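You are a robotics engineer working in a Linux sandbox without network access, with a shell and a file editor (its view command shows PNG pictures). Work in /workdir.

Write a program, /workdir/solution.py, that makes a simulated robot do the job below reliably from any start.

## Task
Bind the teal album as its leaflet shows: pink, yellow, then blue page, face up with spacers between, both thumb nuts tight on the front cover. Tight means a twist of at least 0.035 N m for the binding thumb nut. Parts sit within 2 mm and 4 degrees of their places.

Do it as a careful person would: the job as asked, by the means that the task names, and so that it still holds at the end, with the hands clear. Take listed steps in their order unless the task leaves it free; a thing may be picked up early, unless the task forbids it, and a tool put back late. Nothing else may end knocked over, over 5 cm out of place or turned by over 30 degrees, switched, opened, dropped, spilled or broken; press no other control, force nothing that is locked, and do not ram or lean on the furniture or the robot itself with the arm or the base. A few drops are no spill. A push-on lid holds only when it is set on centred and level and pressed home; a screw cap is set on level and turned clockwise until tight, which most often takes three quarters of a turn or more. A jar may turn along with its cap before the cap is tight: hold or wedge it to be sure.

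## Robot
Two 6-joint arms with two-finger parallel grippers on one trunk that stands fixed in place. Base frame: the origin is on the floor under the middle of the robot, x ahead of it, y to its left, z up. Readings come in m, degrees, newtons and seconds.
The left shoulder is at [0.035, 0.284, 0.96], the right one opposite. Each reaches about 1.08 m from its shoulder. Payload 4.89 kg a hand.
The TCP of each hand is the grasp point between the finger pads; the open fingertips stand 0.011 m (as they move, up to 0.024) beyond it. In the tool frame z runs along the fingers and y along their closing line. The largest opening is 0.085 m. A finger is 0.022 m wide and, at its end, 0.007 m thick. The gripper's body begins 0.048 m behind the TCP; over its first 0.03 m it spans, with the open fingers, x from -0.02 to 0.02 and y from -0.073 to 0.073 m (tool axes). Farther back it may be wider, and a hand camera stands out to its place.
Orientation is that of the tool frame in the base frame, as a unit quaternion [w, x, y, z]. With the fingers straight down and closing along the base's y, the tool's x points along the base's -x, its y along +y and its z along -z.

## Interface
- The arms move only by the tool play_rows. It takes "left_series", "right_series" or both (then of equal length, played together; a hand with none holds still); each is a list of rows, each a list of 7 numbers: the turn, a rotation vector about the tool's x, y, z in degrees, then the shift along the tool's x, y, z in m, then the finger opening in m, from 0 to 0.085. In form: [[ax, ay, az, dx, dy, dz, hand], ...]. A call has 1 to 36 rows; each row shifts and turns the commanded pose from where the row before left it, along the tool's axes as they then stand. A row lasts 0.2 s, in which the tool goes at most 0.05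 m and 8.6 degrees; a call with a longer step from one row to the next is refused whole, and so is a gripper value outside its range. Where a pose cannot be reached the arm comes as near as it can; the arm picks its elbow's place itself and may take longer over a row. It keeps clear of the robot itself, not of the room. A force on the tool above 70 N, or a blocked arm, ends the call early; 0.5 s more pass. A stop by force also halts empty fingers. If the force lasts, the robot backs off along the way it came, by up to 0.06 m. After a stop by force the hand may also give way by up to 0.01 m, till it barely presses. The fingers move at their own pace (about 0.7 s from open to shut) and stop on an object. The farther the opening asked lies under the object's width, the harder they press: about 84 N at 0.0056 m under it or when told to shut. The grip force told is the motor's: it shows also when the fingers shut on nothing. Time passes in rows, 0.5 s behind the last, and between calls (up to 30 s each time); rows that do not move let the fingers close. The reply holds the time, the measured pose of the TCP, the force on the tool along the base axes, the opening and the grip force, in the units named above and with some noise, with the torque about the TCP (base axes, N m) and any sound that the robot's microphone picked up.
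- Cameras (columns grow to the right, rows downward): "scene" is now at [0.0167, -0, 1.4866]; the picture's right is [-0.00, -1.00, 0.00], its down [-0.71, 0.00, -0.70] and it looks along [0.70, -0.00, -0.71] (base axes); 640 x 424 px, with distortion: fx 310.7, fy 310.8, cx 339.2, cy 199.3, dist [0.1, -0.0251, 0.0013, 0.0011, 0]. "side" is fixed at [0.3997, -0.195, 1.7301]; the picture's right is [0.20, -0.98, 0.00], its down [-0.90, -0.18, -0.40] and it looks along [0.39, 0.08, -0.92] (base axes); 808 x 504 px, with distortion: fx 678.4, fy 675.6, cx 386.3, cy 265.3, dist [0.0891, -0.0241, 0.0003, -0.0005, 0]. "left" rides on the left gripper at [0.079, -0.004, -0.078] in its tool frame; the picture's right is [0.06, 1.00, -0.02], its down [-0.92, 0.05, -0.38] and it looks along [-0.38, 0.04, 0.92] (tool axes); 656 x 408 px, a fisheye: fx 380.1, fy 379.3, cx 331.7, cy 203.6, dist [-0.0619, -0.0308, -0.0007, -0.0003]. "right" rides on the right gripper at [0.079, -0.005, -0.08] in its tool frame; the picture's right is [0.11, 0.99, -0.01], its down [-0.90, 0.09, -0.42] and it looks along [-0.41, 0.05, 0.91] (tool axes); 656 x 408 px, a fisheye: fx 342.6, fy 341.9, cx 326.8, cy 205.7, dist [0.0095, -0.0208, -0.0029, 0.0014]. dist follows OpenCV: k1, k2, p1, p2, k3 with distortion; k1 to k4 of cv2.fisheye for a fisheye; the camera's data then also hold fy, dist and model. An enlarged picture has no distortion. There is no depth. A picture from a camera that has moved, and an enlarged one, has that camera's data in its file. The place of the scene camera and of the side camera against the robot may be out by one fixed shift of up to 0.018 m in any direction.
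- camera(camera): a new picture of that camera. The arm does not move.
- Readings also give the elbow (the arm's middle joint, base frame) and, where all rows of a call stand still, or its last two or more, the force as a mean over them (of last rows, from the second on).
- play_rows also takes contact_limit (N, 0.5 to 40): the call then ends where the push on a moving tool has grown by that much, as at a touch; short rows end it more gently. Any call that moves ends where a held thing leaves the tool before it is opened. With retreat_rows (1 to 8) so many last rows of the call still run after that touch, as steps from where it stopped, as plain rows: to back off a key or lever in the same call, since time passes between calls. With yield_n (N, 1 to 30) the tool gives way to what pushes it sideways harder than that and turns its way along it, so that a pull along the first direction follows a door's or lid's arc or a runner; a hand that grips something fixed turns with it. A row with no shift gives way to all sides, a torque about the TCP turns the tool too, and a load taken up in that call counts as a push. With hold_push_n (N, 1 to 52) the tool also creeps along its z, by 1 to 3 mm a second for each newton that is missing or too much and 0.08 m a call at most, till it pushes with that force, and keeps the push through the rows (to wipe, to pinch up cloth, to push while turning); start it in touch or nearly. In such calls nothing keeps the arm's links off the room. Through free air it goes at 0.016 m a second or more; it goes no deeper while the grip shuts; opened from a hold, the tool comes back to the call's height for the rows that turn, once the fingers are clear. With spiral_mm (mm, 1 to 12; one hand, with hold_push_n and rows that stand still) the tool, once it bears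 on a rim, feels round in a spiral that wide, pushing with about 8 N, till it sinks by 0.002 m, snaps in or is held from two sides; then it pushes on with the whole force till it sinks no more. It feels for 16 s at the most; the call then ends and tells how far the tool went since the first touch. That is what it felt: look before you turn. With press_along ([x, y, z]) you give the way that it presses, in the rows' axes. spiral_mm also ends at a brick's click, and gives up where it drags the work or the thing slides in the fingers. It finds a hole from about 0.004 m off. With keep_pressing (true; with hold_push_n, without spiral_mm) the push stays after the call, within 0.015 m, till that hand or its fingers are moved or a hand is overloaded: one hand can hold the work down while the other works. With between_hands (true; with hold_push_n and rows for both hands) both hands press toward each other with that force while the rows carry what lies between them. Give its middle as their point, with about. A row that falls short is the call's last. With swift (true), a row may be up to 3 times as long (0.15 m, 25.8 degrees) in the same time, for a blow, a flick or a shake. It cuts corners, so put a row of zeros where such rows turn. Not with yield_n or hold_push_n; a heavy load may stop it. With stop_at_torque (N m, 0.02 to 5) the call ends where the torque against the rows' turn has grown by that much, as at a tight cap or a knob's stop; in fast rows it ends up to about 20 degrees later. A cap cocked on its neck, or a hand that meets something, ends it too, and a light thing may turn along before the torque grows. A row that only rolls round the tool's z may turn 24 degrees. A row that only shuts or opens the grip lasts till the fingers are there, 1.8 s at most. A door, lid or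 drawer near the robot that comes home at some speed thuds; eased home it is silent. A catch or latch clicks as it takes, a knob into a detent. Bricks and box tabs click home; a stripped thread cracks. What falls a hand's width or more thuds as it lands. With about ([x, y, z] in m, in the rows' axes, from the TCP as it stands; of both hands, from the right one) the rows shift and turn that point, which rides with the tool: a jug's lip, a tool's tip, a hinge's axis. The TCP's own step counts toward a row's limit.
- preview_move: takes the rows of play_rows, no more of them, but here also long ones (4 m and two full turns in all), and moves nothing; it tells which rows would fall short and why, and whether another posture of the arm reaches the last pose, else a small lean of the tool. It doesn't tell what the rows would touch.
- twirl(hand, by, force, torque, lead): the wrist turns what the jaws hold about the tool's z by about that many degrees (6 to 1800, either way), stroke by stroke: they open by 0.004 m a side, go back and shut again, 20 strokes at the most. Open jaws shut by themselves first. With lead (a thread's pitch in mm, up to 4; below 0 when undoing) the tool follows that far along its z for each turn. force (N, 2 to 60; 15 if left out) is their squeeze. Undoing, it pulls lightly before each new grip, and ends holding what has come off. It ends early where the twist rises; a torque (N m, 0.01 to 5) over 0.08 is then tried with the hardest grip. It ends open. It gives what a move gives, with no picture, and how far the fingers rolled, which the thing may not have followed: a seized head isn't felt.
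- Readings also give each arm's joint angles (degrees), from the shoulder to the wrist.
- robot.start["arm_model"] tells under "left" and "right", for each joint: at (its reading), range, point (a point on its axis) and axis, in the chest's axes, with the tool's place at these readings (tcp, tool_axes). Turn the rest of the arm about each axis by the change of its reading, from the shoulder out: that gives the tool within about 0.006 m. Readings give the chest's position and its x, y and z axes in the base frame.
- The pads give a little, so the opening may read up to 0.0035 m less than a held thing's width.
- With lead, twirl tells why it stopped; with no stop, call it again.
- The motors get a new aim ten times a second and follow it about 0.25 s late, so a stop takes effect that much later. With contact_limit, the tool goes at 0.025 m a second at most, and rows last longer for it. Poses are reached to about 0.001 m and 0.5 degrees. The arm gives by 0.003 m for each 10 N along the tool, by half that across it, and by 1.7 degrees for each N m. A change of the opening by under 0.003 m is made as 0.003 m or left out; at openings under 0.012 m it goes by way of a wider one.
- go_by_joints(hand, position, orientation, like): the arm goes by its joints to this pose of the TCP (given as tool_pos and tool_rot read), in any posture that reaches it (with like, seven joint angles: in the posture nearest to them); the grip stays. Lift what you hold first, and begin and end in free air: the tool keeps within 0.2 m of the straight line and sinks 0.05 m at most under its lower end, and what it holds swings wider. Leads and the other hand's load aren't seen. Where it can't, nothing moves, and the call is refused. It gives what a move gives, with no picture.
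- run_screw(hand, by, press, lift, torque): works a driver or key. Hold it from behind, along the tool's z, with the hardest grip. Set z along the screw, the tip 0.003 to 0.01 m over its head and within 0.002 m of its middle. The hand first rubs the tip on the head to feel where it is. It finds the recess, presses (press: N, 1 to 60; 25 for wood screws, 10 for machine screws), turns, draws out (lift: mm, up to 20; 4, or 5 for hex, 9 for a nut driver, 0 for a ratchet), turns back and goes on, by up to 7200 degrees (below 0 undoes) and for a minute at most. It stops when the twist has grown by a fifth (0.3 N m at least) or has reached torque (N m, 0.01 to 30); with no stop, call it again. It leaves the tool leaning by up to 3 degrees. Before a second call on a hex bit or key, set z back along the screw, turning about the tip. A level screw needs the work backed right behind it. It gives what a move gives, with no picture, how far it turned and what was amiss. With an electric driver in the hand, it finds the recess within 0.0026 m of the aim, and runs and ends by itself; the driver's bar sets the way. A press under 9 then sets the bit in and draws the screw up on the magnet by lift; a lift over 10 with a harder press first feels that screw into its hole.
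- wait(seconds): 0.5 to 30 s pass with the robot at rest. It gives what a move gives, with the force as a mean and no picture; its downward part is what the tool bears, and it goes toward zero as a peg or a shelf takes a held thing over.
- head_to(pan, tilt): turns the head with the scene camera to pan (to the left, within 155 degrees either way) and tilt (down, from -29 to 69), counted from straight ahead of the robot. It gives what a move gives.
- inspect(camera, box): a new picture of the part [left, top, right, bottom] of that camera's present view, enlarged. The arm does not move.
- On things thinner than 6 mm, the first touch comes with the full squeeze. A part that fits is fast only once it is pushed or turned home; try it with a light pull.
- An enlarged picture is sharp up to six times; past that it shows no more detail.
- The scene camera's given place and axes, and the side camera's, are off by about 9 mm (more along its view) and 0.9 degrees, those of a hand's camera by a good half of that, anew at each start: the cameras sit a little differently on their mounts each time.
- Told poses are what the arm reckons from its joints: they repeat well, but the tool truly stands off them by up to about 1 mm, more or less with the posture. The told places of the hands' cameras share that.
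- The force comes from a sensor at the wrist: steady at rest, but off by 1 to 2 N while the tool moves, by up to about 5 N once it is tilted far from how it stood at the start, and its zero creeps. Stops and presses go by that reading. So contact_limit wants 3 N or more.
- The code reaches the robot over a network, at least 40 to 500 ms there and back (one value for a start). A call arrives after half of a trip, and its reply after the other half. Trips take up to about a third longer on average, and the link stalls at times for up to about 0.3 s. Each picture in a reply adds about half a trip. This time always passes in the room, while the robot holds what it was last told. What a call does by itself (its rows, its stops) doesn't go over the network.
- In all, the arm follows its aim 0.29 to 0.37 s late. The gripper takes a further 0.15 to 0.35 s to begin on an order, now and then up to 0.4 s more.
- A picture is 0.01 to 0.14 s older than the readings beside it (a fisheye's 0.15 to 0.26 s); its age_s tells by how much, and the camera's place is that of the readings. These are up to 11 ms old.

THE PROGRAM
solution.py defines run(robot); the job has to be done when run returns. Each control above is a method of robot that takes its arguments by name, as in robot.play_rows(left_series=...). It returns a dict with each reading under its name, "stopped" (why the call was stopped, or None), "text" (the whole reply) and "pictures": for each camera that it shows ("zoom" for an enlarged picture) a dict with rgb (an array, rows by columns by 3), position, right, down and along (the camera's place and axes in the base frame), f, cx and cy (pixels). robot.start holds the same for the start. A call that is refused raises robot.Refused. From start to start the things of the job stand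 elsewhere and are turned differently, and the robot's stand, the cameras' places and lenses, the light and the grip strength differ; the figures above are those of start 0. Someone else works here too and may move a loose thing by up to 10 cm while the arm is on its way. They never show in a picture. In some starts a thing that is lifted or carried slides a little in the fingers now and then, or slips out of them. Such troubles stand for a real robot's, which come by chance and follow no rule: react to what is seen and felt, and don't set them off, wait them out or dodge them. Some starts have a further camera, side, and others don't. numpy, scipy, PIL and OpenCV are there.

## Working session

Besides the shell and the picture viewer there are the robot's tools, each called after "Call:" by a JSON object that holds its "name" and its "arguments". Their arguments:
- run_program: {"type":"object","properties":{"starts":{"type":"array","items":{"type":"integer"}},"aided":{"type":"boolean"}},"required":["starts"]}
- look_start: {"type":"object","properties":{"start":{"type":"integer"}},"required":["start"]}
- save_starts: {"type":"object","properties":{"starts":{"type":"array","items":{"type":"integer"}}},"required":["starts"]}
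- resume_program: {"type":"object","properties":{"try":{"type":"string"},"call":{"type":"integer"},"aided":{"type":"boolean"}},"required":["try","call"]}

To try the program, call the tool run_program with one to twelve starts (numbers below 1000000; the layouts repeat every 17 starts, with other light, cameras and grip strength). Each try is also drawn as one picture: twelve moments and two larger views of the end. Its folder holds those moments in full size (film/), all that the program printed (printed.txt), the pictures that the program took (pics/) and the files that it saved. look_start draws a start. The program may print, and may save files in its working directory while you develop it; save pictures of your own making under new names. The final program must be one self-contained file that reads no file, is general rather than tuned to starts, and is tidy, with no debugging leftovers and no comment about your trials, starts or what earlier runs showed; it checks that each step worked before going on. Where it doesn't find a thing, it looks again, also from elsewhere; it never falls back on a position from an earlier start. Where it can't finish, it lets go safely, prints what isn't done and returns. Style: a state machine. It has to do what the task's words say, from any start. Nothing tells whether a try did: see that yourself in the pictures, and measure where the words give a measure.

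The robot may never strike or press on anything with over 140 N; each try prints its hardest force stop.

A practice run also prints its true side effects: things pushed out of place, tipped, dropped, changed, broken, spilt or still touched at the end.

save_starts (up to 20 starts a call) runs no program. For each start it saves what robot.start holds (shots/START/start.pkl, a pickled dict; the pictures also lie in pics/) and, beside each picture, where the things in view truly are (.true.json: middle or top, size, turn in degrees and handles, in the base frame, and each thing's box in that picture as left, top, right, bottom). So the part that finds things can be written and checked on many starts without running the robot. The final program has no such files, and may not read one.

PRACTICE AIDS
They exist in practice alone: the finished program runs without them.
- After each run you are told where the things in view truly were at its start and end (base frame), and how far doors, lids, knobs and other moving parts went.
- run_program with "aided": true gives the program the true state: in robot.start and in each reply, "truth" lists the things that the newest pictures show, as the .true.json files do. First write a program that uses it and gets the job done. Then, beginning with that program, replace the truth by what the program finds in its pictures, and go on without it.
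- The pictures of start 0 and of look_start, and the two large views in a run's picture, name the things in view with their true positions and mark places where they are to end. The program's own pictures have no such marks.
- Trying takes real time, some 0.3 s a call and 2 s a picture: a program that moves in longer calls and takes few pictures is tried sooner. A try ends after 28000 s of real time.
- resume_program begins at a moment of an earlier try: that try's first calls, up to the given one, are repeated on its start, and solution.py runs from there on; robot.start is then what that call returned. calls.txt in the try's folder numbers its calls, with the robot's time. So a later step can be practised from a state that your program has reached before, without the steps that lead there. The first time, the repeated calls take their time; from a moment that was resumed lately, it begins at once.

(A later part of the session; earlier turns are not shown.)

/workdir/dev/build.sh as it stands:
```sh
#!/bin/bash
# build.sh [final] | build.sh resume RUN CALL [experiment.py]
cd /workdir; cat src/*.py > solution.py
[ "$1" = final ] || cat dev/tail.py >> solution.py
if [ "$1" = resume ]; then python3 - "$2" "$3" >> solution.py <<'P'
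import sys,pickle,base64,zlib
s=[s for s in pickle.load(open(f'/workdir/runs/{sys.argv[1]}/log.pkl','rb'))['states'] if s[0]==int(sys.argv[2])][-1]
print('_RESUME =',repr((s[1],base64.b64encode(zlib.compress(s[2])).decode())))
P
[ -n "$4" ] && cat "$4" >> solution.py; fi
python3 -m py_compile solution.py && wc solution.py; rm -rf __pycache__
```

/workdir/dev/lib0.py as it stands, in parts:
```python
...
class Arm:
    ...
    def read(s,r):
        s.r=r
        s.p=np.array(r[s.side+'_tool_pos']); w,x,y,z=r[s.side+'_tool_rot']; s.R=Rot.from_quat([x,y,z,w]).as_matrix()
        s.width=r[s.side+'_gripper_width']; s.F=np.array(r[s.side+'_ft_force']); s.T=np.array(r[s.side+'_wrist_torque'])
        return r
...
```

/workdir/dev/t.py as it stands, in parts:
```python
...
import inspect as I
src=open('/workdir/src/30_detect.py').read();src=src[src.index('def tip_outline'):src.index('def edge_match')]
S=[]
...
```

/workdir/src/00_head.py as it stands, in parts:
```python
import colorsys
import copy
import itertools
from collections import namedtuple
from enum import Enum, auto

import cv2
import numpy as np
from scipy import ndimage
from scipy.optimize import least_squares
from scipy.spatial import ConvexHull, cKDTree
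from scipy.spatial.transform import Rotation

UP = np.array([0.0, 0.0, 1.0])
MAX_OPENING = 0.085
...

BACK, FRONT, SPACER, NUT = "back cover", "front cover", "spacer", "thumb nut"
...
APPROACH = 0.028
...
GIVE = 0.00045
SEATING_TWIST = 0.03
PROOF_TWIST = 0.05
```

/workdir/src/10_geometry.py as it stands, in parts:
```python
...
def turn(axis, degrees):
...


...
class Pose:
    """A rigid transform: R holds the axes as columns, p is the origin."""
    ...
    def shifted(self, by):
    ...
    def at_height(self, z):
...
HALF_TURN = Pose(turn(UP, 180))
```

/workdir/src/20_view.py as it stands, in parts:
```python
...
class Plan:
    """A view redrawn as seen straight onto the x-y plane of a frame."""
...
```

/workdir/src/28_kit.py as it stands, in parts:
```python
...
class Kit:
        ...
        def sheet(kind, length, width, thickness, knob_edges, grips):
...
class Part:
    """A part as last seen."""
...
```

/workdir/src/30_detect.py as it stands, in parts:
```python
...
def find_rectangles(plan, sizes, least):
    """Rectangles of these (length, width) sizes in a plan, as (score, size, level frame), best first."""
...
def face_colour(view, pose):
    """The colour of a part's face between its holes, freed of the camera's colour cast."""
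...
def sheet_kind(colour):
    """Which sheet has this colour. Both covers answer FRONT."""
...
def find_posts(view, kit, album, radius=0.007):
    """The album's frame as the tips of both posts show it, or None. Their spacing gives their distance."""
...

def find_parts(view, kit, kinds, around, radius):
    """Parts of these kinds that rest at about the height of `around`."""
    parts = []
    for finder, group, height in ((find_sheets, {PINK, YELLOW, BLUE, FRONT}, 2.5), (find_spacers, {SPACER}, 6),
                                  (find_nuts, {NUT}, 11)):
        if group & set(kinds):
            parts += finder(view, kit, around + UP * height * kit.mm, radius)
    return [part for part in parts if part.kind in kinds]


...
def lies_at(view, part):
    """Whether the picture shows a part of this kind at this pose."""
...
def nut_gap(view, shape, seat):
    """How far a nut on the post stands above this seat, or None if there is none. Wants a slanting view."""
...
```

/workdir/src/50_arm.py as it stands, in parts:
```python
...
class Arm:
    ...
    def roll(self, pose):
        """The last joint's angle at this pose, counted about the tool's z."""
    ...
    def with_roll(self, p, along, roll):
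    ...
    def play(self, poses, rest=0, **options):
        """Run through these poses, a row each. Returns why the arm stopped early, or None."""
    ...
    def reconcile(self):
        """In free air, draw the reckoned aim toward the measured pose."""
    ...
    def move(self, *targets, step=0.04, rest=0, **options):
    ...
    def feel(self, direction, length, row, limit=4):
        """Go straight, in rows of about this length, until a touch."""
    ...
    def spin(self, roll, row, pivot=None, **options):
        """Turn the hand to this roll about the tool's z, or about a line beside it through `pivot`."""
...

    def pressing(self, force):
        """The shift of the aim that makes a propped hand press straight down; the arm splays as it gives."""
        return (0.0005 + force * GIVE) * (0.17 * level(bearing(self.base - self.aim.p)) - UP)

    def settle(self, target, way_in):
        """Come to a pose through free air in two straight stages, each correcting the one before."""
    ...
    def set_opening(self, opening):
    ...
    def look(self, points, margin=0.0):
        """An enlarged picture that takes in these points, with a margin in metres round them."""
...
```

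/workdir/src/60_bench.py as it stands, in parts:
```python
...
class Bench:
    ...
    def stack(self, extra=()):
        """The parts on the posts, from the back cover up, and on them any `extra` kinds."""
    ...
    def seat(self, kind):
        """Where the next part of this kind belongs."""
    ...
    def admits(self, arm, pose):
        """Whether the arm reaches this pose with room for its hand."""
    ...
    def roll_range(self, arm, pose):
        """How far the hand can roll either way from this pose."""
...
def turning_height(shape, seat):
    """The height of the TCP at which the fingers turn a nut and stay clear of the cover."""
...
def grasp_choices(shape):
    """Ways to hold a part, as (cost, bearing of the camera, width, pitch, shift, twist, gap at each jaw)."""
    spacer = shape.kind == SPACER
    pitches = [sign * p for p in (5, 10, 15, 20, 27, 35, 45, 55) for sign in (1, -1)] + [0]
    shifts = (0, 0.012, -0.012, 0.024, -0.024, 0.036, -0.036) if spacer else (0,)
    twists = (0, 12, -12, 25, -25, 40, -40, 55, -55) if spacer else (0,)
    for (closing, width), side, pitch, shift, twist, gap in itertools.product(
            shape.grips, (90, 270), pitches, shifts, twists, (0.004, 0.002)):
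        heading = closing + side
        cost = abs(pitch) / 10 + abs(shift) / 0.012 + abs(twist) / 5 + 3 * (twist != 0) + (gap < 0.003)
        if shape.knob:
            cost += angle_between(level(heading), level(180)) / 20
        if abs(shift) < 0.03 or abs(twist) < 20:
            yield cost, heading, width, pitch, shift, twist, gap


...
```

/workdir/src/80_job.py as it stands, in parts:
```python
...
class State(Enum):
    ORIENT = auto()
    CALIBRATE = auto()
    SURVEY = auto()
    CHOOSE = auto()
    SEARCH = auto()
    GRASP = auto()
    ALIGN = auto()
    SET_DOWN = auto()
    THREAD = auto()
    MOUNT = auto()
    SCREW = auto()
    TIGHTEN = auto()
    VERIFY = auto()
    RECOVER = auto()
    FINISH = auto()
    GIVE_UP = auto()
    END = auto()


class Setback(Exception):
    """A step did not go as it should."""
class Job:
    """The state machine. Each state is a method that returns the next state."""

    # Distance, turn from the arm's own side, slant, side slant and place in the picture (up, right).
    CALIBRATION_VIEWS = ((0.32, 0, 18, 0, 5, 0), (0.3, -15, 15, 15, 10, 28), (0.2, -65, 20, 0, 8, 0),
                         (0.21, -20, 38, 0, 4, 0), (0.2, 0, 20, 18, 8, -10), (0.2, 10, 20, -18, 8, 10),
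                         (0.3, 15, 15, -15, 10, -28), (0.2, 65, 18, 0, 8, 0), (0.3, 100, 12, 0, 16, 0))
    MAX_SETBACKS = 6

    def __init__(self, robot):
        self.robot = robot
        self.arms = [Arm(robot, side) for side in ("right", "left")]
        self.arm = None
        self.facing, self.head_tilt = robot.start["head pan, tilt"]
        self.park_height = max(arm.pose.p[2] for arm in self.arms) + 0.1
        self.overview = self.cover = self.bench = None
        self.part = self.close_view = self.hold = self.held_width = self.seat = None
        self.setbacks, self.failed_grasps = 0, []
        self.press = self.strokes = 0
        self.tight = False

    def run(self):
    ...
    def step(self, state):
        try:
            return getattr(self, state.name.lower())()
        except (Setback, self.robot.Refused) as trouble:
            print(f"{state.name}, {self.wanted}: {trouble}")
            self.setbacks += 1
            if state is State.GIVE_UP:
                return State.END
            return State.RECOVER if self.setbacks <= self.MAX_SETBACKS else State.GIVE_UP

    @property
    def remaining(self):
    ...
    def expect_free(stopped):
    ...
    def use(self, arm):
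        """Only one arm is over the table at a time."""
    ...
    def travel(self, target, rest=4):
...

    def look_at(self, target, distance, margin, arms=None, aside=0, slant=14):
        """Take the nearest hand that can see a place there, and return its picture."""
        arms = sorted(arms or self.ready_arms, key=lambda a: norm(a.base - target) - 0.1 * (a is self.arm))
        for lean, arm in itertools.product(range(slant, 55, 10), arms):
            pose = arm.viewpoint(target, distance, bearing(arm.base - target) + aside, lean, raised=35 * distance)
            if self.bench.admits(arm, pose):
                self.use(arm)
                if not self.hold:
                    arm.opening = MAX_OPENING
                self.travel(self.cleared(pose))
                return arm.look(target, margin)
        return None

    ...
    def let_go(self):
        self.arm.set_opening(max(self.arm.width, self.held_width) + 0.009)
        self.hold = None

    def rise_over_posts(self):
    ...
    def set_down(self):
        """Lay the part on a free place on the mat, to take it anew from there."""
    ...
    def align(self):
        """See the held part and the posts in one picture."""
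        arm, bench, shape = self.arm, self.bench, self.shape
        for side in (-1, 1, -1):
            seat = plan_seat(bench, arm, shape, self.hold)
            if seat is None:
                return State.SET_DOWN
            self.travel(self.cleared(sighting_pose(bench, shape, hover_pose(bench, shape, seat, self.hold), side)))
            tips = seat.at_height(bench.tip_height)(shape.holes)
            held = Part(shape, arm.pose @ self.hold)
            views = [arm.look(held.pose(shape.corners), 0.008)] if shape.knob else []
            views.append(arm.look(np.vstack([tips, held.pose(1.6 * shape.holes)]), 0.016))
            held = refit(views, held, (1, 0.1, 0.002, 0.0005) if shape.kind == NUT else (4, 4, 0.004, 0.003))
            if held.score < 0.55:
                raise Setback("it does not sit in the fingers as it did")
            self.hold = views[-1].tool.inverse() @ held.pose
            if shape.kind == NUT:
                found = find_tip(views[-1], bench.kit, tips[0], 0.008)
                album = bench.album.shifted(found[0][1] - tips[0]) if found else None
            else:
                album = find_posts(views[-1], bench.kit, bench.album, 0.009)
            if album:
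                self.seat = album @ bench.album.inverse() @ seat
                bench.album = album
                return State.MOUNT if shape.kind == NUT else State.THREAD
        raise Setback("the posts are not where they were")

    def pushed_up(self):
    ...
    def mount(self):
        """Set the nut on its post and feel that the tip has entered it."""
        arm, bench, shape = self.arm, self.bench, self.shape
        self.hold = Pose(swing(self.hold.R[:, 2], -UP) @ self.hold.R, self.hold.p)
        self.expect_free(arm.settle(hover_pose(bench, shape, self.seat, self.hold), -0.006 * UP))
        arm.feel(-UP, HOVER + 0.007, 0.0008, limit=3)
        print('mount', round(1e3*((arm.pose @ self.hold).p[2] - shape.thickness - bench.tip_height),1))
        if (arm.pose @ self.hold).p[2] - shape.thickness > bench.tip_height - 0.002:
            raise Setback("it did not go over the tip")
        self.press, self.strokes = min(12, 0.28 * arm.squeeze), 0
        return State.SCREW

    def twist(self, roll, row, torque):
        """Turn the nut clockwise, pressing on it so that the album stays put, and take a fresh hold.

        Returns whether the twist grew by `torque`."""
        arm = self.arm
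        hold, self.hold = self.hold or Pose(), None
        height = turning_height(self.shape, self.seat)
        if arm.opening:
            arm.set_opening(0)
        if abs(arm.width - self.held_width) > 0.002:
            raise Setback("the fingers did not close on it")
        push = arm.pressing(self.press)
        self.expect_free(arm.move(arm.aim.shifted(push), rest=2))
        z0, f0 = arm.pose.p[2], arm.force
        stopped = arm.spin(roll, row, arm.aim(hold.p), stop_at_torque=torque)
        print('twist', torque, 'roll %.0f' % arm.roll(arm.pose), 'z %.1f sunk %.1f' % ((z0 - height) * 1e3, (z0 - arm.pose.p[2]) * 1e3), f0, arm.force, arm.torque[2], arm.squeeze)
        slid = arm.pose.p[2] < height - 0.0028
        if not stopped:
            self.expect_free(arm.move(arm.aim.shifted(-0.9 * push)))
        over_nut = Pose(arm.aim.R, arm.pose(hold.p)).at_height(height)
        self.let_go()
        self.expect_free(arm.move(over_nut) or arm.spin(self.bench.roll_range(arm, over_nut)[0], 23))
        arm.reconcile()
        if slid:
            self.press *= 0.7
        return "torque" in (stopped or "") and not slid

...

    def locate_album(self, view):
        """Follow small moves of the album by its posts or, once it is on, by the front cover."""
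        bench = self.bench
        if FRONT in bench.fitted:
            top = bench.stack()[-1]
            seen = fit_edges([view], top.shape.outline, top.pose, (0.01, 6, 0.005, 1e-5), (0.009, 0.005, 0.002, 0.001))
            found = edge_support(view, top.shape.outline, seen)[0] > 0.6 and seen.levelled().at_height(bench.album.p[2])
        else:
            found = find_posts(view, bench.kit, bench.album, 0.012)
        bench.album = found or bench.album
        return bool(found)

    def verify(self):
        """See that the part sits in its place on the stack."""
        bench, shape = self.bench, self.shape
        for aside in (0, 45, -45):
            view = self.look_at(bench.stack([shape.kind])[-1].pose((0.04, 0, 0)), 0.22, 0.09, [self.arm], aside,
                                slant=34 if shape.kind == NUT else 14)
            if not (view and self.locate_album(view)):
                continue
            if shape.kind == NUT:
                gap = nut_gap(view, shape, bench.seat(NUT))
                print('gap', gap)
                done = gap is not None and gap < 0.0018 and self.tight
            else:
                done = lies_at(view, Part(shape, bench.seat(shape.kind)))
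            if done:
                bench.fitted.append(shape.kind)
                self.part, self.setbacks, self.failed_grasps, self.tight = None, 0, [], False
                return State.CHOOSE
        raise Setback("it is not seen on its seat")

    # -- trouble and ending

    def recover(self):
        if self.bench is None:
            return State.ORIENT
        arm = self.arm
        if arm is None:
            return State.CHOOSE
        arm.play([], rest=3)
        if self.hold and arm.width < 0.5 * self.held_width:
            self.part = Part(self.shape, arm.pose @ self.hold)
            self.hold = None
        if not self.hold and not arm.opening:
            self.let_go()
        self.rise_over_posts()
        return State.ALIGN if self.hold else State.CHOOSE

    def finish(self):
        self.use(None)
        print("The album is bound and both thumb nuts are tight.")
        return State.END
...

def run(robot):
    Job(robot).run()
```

```bash
cd /workdir && python3 - <<'E'
import re
p='src/80_job.py'; s=open(p).read()
a=s.index("    def twist(self, roll, row, torque):"); b=s.index("    def locate_album(self, view):")
s=s[:a]+'''    def regrip(self):
        """Come down round a nut that is on its post but not yet tight."""
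        arm, bench = self.arm, self.bench
        place = self.seat.at_height(turning_height(self.shape, self.seat)).p
        poses = [arm.with_roll(place, -UP, roll) for roll in (-120, -60, 0, 60)]
        pose = next((pose for pose in poses if bench.admits(arm, pose)), None)
        if pose is None:
            raise Setback("it is out of reach")
        arm.opening = self.held_width + RELEASE
        self.travel(pose.shifted(UP * APPROACH))
        self.expect_free(arm.settle(pose.shifted(UP * 0.018), -0.006 * UP) or arm.feel(-UP, 0.018, 0.0012))
        self.press_share, self.strokes = 1, 0
        return State.SCREW

    def bear_down(self):
        """Close on the nut and press on it, so that the album does not turn along. Returns the aim's shift."""
        arm = self.arm
        self.hold = None
        if arm.opening:
            arm.set_opening(0)
        if abs(arm.width - self.held_width) > 0.002:
            raise Setback("the fingers did not close on it")
        push = arm.pressing(self.press_share * min(12, 0.28 * arm.squeeze))
        self.expect_free(arm.move(arm.aim.shifted(push), rest=2))
        return push

    def ease_off(self, push, axis=(0, 0, 0)):
        """Stop pressing and open round the nut, whose axis passes through this point of the tool.

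        Returns whether the pads have held; if they slid down the nut, the next press is lighter."""
        arm = self.arm
        height = turning_height(self.shape, self.seat)
        held = arm.pose.p[2] > height - 0.0028
        if arm.aim.p[2] < arm.pose.p[2] - 0.001:
            self.expect_free(arm.move(arm.aim.shifted(push * (arm.pose.p - arm.aim.p)[2] / push[2])))
        over_nut = Pose(arm.aim.R, arm.pose(axis)).at_height(height)
        self.let_go()
        self.expect_free(arm.move(over_nut))
        if not held:
            self.press_share *= 0.7
        return held

    def wind_back(self):
        self.expect_free(self.arm.spin(self.bench.roll_range(self.arm, self.arm.aim)[0], 23))
        self.arm.reconcile()

    def screw(self):
        """Run the nut down by one stroke."""
        arm, axis = self.arm, (self.hold or Pose()).p
        self.strokes += 1
        if self.strokes > self.MAX_STROKES:
            raise Setback("it does not come tight")
        end = self.bench.roll_range(arm, arm.aim)[1]
        push = self.bear_down()
        z0, f0, r0 = arm.pose.p[2], arm.force, arm.roll(arm.pose)
        resisted = arm.spin(end, 8.4, arm.aim(axis), stop_at_torque=SEATING_TWIST)
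        print('twist', 'roll %.0f %.0f' % (r0, arm.roll(arm.pose)), 'sunk %.1f' % ((z0 - arm.pose.p[2]) * 1e3), f0, arm.force, arm.torque[2], arm.squeeze)
        held = self.ease_off(push, axis)
        self.wind_back()
        return State.TIGHTEN if resisted or not held else State.SCREW

    def tighten(self):
        """Turn the nut on in small steps until the wrist steadily reads a twist well over the one asked for."""
        arm, twists = self.arm, [0] * 8
        zero = np.mean([arm.twist_after(0) for _ in range(5)])
        push = self.bear_down()
        while not self.tight and len(twists) < 24:
            twists.append(arm.twist_after(1.5 if twists[-1] < 2 * TIGHT else 0) - zero)
            self.tight = np.mean(twists[-3:]) > 2 * TIGHT or np.mean(twists[-8:]) > 1.4 * TIGHT
        print('twists', round(zero, 3), np.round(twists[8:], 2))
        self.tight = self.ease_off(push) and self.tight
        if not self.tight:
            self.wind_back()
            return State.SCREW
        self.rise_over_posts()
        return State.VERIFY

'''+s[b:]
s=s.replace("        self.press, self.strokes = min(12, 0.28 * arm.squeeze), 0\n","        self.press_share, self.strokes = 1, 0\n")
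s=s.replace("        self.press = self.strokes = 0\n        self.tight = False\n","        self.press_share, self.strokes, self.tight = 1, 0, False\n")
s=s.replace("    MAX_SETBACKS = 6\n","    MAX_SETBACKS = 10\n    MAX_STROKES = 20\n")
s=s.replace("    SCREW = auto()\n","    REGRIP = auto()\n    SCREW = auto()\n").replace("    RECOVER = auto()\n","    RELOCATE = auto()\n    RECOVER = auto()\n")
s=s.replace("max(self.arm.width, self.held_width) + 0.009","max(self.arm.width, self.held_width) + RELEASE")
a=s.index("    def verify(self):"); b=s.index("def run(robot):")
s=s[:a]+'''    def verify(self):
        """See that the part sits in its place on the stack."""
        bench, shape = self.bench, self.shape
        located = False
        for aside in (0, 45, -45):
            view = self.look_at(bench.stack([shape.kind])[-1].pose((0.04, 0, 0)), 0.22, 0.09, [self.arm], aside,
                                slant=34 if shape.kind == NUT else 14)
            if not (view and self.locate_album(view)):
                continue
            located, self.seat = True, bench.seat(shape.kind)
            if shape.kind == NUT:
                gap = nut_gap(view, shape, self.seat)
                print('gap', gap)
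                done = gap is not None
                if done and not (self.tight and gap < 0.0018):
                    self.setbacks, self.tight = self.setbacks + 1, False
                    return State.REGRIP
            else:
                done = lies_at(view, Part(shape, self.seat))
            if done:
                bench.fitted.append(shape.kind)
                self.part, self.seat, self.setbacks, self.failed_grasps, self.tight = None, None, 0, [], False
                return State.CHOOSE
        self.seat = None
        raise Setback("it is not seen on its seat" if located else "the album is not seen")

    # -- trouble and ending

    def relocate(self):
        """Find the album again, looking past the held part."""
        arm, bench = self.arm, self.bench
        for aside in (0, 40, -40):
            view = self.look_at(bench.stack()[0].middle, 0.4, 0.19, [arm], aside, raised=33)
            for guess in album_guesses(view, bench.stack(), 0.19) if view else ():
                album = find_posts(arm.look(guess(bench.kit.tips), 0.02), bench.kit, guess, 0.012)
                if album or FRONT in bench.fitted:
                    bench.album = (album or guess).at_height(bench.album.p[2])
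                    return State.ALIGN
        raise Setback("the album is nowhere to be seen")

    def recover(self):
        """Get clear, and go on from what the hand holds."""
        arm = self.arm
        if self.bench is None:
            return State.ORIENT
        if arm is None:
            return State.CHOOSE
        arm.play([], rest=3)
        if self.hold and arm.width < 0.5 * self.held_width:
            self.part = Part(self.shape, arm.pose @ self.hold)
            self.hold = None
        if not self.hold and not arm.opening:
            self.let_go()
        self.rise_over_posts()
        return State.ALIGN if self.hold else State.VERIFY if self.seat else State.CHOOSE

    def finish(self):
        self.use(None)
        print("The album is bound and both thumb nuts are tight.")
        return State.END

    def give_up(self):
        """Lay down whatever is held and take the hand away."""
        print("Not done:", ", ".join(self.remaining) or "taking the hands clear")
        if self.bench and self.recover() is State.ALIGN:
            self.set_down()
        self.use(None)
        return State.END


'''+s[b:]
s=s.replace('''    def look_at(self, target, distance, margin, arms=None, aside=0, slant=14):''','''    def look_at(self, target, distance, margin, arms=None, aside=0, slant=14, raised=None):''')
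s=s.replace("lean, raised=35 * distance)","lean, 0, raised or 35 * distance)")
s=s.replace('''        raise Setback("the posts are not where they were")
''','''        self.setbacks += 1
        return State.RELOCATE
''')
s=s.replace('''            if held.score < 0.55:
                raise Setback("it does not sit in the fingers as it did")
''','''            print('held', round(held.score, 2))
            if held.score < 0.55:
                return State.SET_DOWN if arm.width > 0.5 * self.held_width else State.RECOVER
''')
s=s.replace('''        try:
            return getattr(self, state.name.lower())()
        except (Setback, self.robot.Refused) as trouble:
            print(f"{state.name}, {self.wanted}: {trouble}")
            self.setbacks += 1
            if state is State.GIVE_UP:
                return State.END
            return State.RECOVER if self.setbacks <= self.MAX_SETBACKS else State.GIVE_UP
''','''        if self.setbacks > self.MAX_SETBACKS:
            state = State.GIVE_UP
        try:
            return getattr(self, state.name.lower())()
        except (Setback, self.robot.Refused) as trouble:
            print(f"{state.name}, {self.wanted}: {trouble}")
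            self.setbacks += 1
            return State.END if state is State.GIVE_UP else State.RECOVER
''')
open(p,'w').write(s)
p='src/00_head.py'; s=open(p).read()
s=s.replace("SEATING_TWIST = 0.03\nPROOF_TWIST = 0.05\n","RELEASE = 0.009\nTIGHT = 0.035\nSEATING_TWIST = 0.048\n"); open(p,'w').write(s)
p='src/50_arm.py'; s=open(p).read()
s=s.replace('''    def pressing(self, force):''','''    def twist_after(self, degrees):
        """Roll on by this much and read the twist about the vertical."""
        self.play([self.aim @ Pose(turn(UP, degrees))])
        return self.torque[2]

    def pressing(self, force):'''); open(p,'w').write(s)
p='src/30_detect.py'; s=open(p).read()
s=s.replace('''def find_parts(view''','''def album_guesses(view, stack, radius):
    """Frames at which the album may stand, going by the outline and colour of its top sheet."""
    top = [part for part in stack if part.kind != SPACER][-1]
    plan = Plan(view, Pose(None, top.middle), radius, 0.001)
    for _, _, frame in find_rectangles(plan, [top.shape.high - top.shape.low], 0.45)[:8]:
        for centred in sorted((frame, frame @ HALF_TURN), key=top.pose.angle_to):
            pose = centred @ Pose(None, -top.shape.middle)
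            if sheet_kind(face_colour(view, pose @ Pose(None, (0.1, 0, 0)))) == (FRONT if top.kind == BACK else top.kind):
                yield pose.at_height(stack[0].pose.p[2])


def find_parts(view'''); open(p,'w').write(s)
E
cat > dev/x4.py <<'E'
def _x(job):
    job.tight=False; job.arm.squeeze=0; job.press_share=1; job.strokes=0
    st=State.ALIGN
    while st is not State.VERIFY: st=job.step(st)
    arm=job.arm
    job.tight=False
    print('v',job.verify(), job.bench.album.yaw); job.regrip(); job.screw(); print('t',job.tighten())
    job.tight=False
    print('v',job.verify(), job.bench.album.yaw); job.regrip()
    for f in (12,25):
        arm.set_opening(0); push=arm.pressing(f); arm.move(arm.aim.shifted(push),rest=2)
        print('over',f,[float(arm.twist_after(3)) for _ in range(12)])
        job.ease_off(push)
    job.rise_over_posts(); job.tight=True; print('v',job.verify(), job.bench.album.yaw)
_EXPERIMENT=_x
E
dev/build.sh resume 015_start14 288 dev/x4.py
```

```text
  1924  10833 130588 solution.py
```

Call:
{"name": "resume_program", "arguments": {"try": "015_start14", "call": 288}}

```text
start 14: the program ran to its end; ended at 988 s after 158 calls; force stops 0; side effects: none; picture: runs/020_start14/film.png
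truly, at the start (base frame, m): spacer strip middle [0.356, 0.049, 0.744], turned -163.0 degrees; pink album page middle [0.845, -0.225, 0.747], turned -46.0 degrees; spacer strip middle [0.503, 0.097, 0.746], turned 126.0 degrees; yellow album page middle [0.514, -0.041, 0.747], turned -49.0 degrees; spacer strip middle [0.835, -0.389, 0.746], turned -114.0 degrees; blue album page middle [0.612, 0.044, 0.747], turned -52.0 degrees; spacer strip middle [0.953, -0.296, 0.746], turned 29.0 degrees; album front cover middle [0.745, -0.289, 0.748], turned -46.0 degrees; binding thumb nut middle [0.593, -0.177, 0.748], turned -104.0 degrees; binding thumb nut middle [0.632, -0.21, 0.748], turned 171.0 degrees; album parts board middle [0.68, -0.133, 0.739], turned -49.0 degrees
truly, at the end (base frame, m): spacer strip middle [0.651, -0.069, 0.749], turned -73.0 degrees; pink album page middle [0.667, -0.12, 0.758], turned -72.0 degrees; spacer strip middle [0.651, -0.069, 0.759], turned 108.0 degrees; yellow album page middle [0.667, -0.12, 0.768], turned -72.0 degrees; spacer strip middle [0.651, -0.069, 0.779], turned -72.0 degrees; blue album page middle [0.667, -0.12, 0.778], turned -72.0 degrees; spacer strip middle [0.65, -0.069, 0.769], turned 108.0 degrees; album front cover middle [0.668, -0.122, 0.788], turned -72.0 degrees; binding thumb nut middle [0.566, -0.104, 0.748], turned -114.0 degrees; binding thumb nut middle [0.677, -0.061, 0.792], turned 149.0 degrees; album back cover middle [0.667, -0.122, 0.768], turned -73.0 degrees; album parts board middle [0.68, -0.133, 0.739], turned -49.0 degrees; album leaflet middle [0.91, 0.033, 0.869], turned -54.0 degrees; yellow t-shirt middle [0.399, 0.723, 0.739], its own corners (two of the hem, then the upper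 outer ends) [[0.343, 0.474, 0.738], [0.146, 0.702, 0.739], [0.325, 0.963, 0.74], [0.627, 0.615, 0.74]], the middle of its top edge [0.535, 0.841, 0.738], 100% lying open
Traceback (most recent call last):
  File "solution.py", line 1894, in run
    if _EXPERIMENT: state = _EXPERIMENT(job) or State.END
                            ~~~~~~~~~~~^^^^^
  File "solution.py", line 1923, in _x
    job.rise_over_posts(); job.tight=True; print('v',job.verify(), job.bench.album.yaw)
                                                     ~~~~~~~~~~^^
  File "solution.py", line 1802, in verify
    raise Setback("it is not seen on its seat" if located else "the album is not seen")
<run_path>.Setback: the album is not seen
```

```bash
cd /workdir && ls runs | tail -3 && cat runs/020_start14/notes.txt | cut -c1-170
```

```text
018_start19
019_start14
020_start14
   > held 1.0
   #6 stopped in row 13 (right hand): the force on the tool changed by as much as was asked; the commanded pos
   > mount -3.3
   > twist roll -3 150 sunk 0.4 [ 0.34  0.99 10.73] [ 0.4 -0.7  9.7] 0.02 95.8
   > twist roll -150 150 sunk 0.9 [-0.35  0.44 10.56] [ 0.6 -1.3  9.1] 0.01 95.5
   > twist roll -150 150 sunk 0.7 [-0.07  0.19 10.35] [0.2 1.2 9.1] 0.02 95.7
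   > twist roll -150 150 sunk 0.8 [-0.41  0.48  9.34] [0.3 0.8 9.7] 0.02 95.5
   > twist roll -150 150 sunk 0.8 [ 0.44 -0.86  8.59] [0.8 0.8 8.9] 0.02 95.6
   > twist roll -150 150 sunk 0.8 [ 0.68 -1.03 10.3 ] [ 0.4 -1.   8.6] 0.02 95.8
   > twist roll -150 150 sunk 0.7 [-0.4  -0.97 11.11] [ 0.2 -1.   9.1] 0.02 95.7
   > twist roll -150 150 sunk 0.5 [-0.15 -1.07  9.82] [0.9 0.9 9.2] 0.01 95.8
   #64 stopped in row 35 (right hand): the torque grew by the amount asked; the commanded pose is now the meas
   > twist roll -150 130 sunk 0.4 [ 1.00e-02 -1.29e+00  1.03e+01] [-1.5  0.1  0.8] -0.03 95.6
   > twists 0.016 [0.02 0.02 0.17]
   > gap 0.0007756623411417918
   > v State.REGRIP -49.68295870953856
   #91 stopped in row 2 (right hand): the torque grew by the amount asked; the commanded pose is now the measu
   > twist roll -120 -120 sunk 0.0 [ 0.47  0.78 10.62] [0.3 0.2 0.4] 0.01 95.1
   > twists 0.024 [0.03 0.03 0.03 0.13 0.16]
   > t State.VERIFY
   > gap 0.0010306987590407157
   > v State.REGRIP -50.02457685745654
   > over 12 [0.25, 0.2, 0.17, 0.18, 0.3, 0.37, 0.38, 0.47, 0.41, 0.48, 0.42, 0.47]
   > over 25 [0.45, 0.41, 0.39, 0.32, 0.24, 0.19, 0.13, 0.14, 0.27, 0.39, 0.47, 0.47]
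   > Traceback (most recent call last):
  File "solution.py", line 1894, in run
    if _EXPERIMENT: state = _EXPERIMENT(job) or State.END
                            ~~~~~~~~~~~^^^^^
  File "solution.py", line 1923, in _x
    job.rise_over_posts(); job.tight=True; print('v',job.verify(), job.bench.album.yaw)
                                                     ~~~~~~~~~~^^
  File "solution.py", line 1802, in verify
    raise Setback("it is not seen on its seat" if located else "the album is not seen")
<run_path>.Setback: the album is not seen
```

```bash
cd /workdir && python3 - <<'E'
p='src/80_job.py'; s=open(p).read()
s=s.replace('''        self.seat = None
        raise Setback("it is not seen on its seat" if located else "the album is not seen")
''','''        if not located:
            return State.RELOCATE
        self.seat = None
        raise Setback("it is not seen on its seat")
''')
s=s.replace('''        self.setbacks += 1
        return State.RELOCATE
''','''        return State.RELOCATE
''')
s=s.replace('''        """Find the album again, looking past the held part."""
        arm, bench = self.arm, self.bench
''','''        """Find the album again from farther off, looking past whatever is held."""
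        arm, bench = self.arm, self.bench
        self.setbacks += 1
''')
s=s.replace('''.at_height(bench.album.p[2])
                    return State.ALIGN
''','''.at_height(bench.album.p[2])
                    return State.ALIGN if self.hold else State.VERIFY
''')
s=s.replace("gap < 0.0018","gap < 0.003")
open(p,'w').write(s)
E
dev/build.sh
```

```text
 1910 10791 91816 solution.py
```

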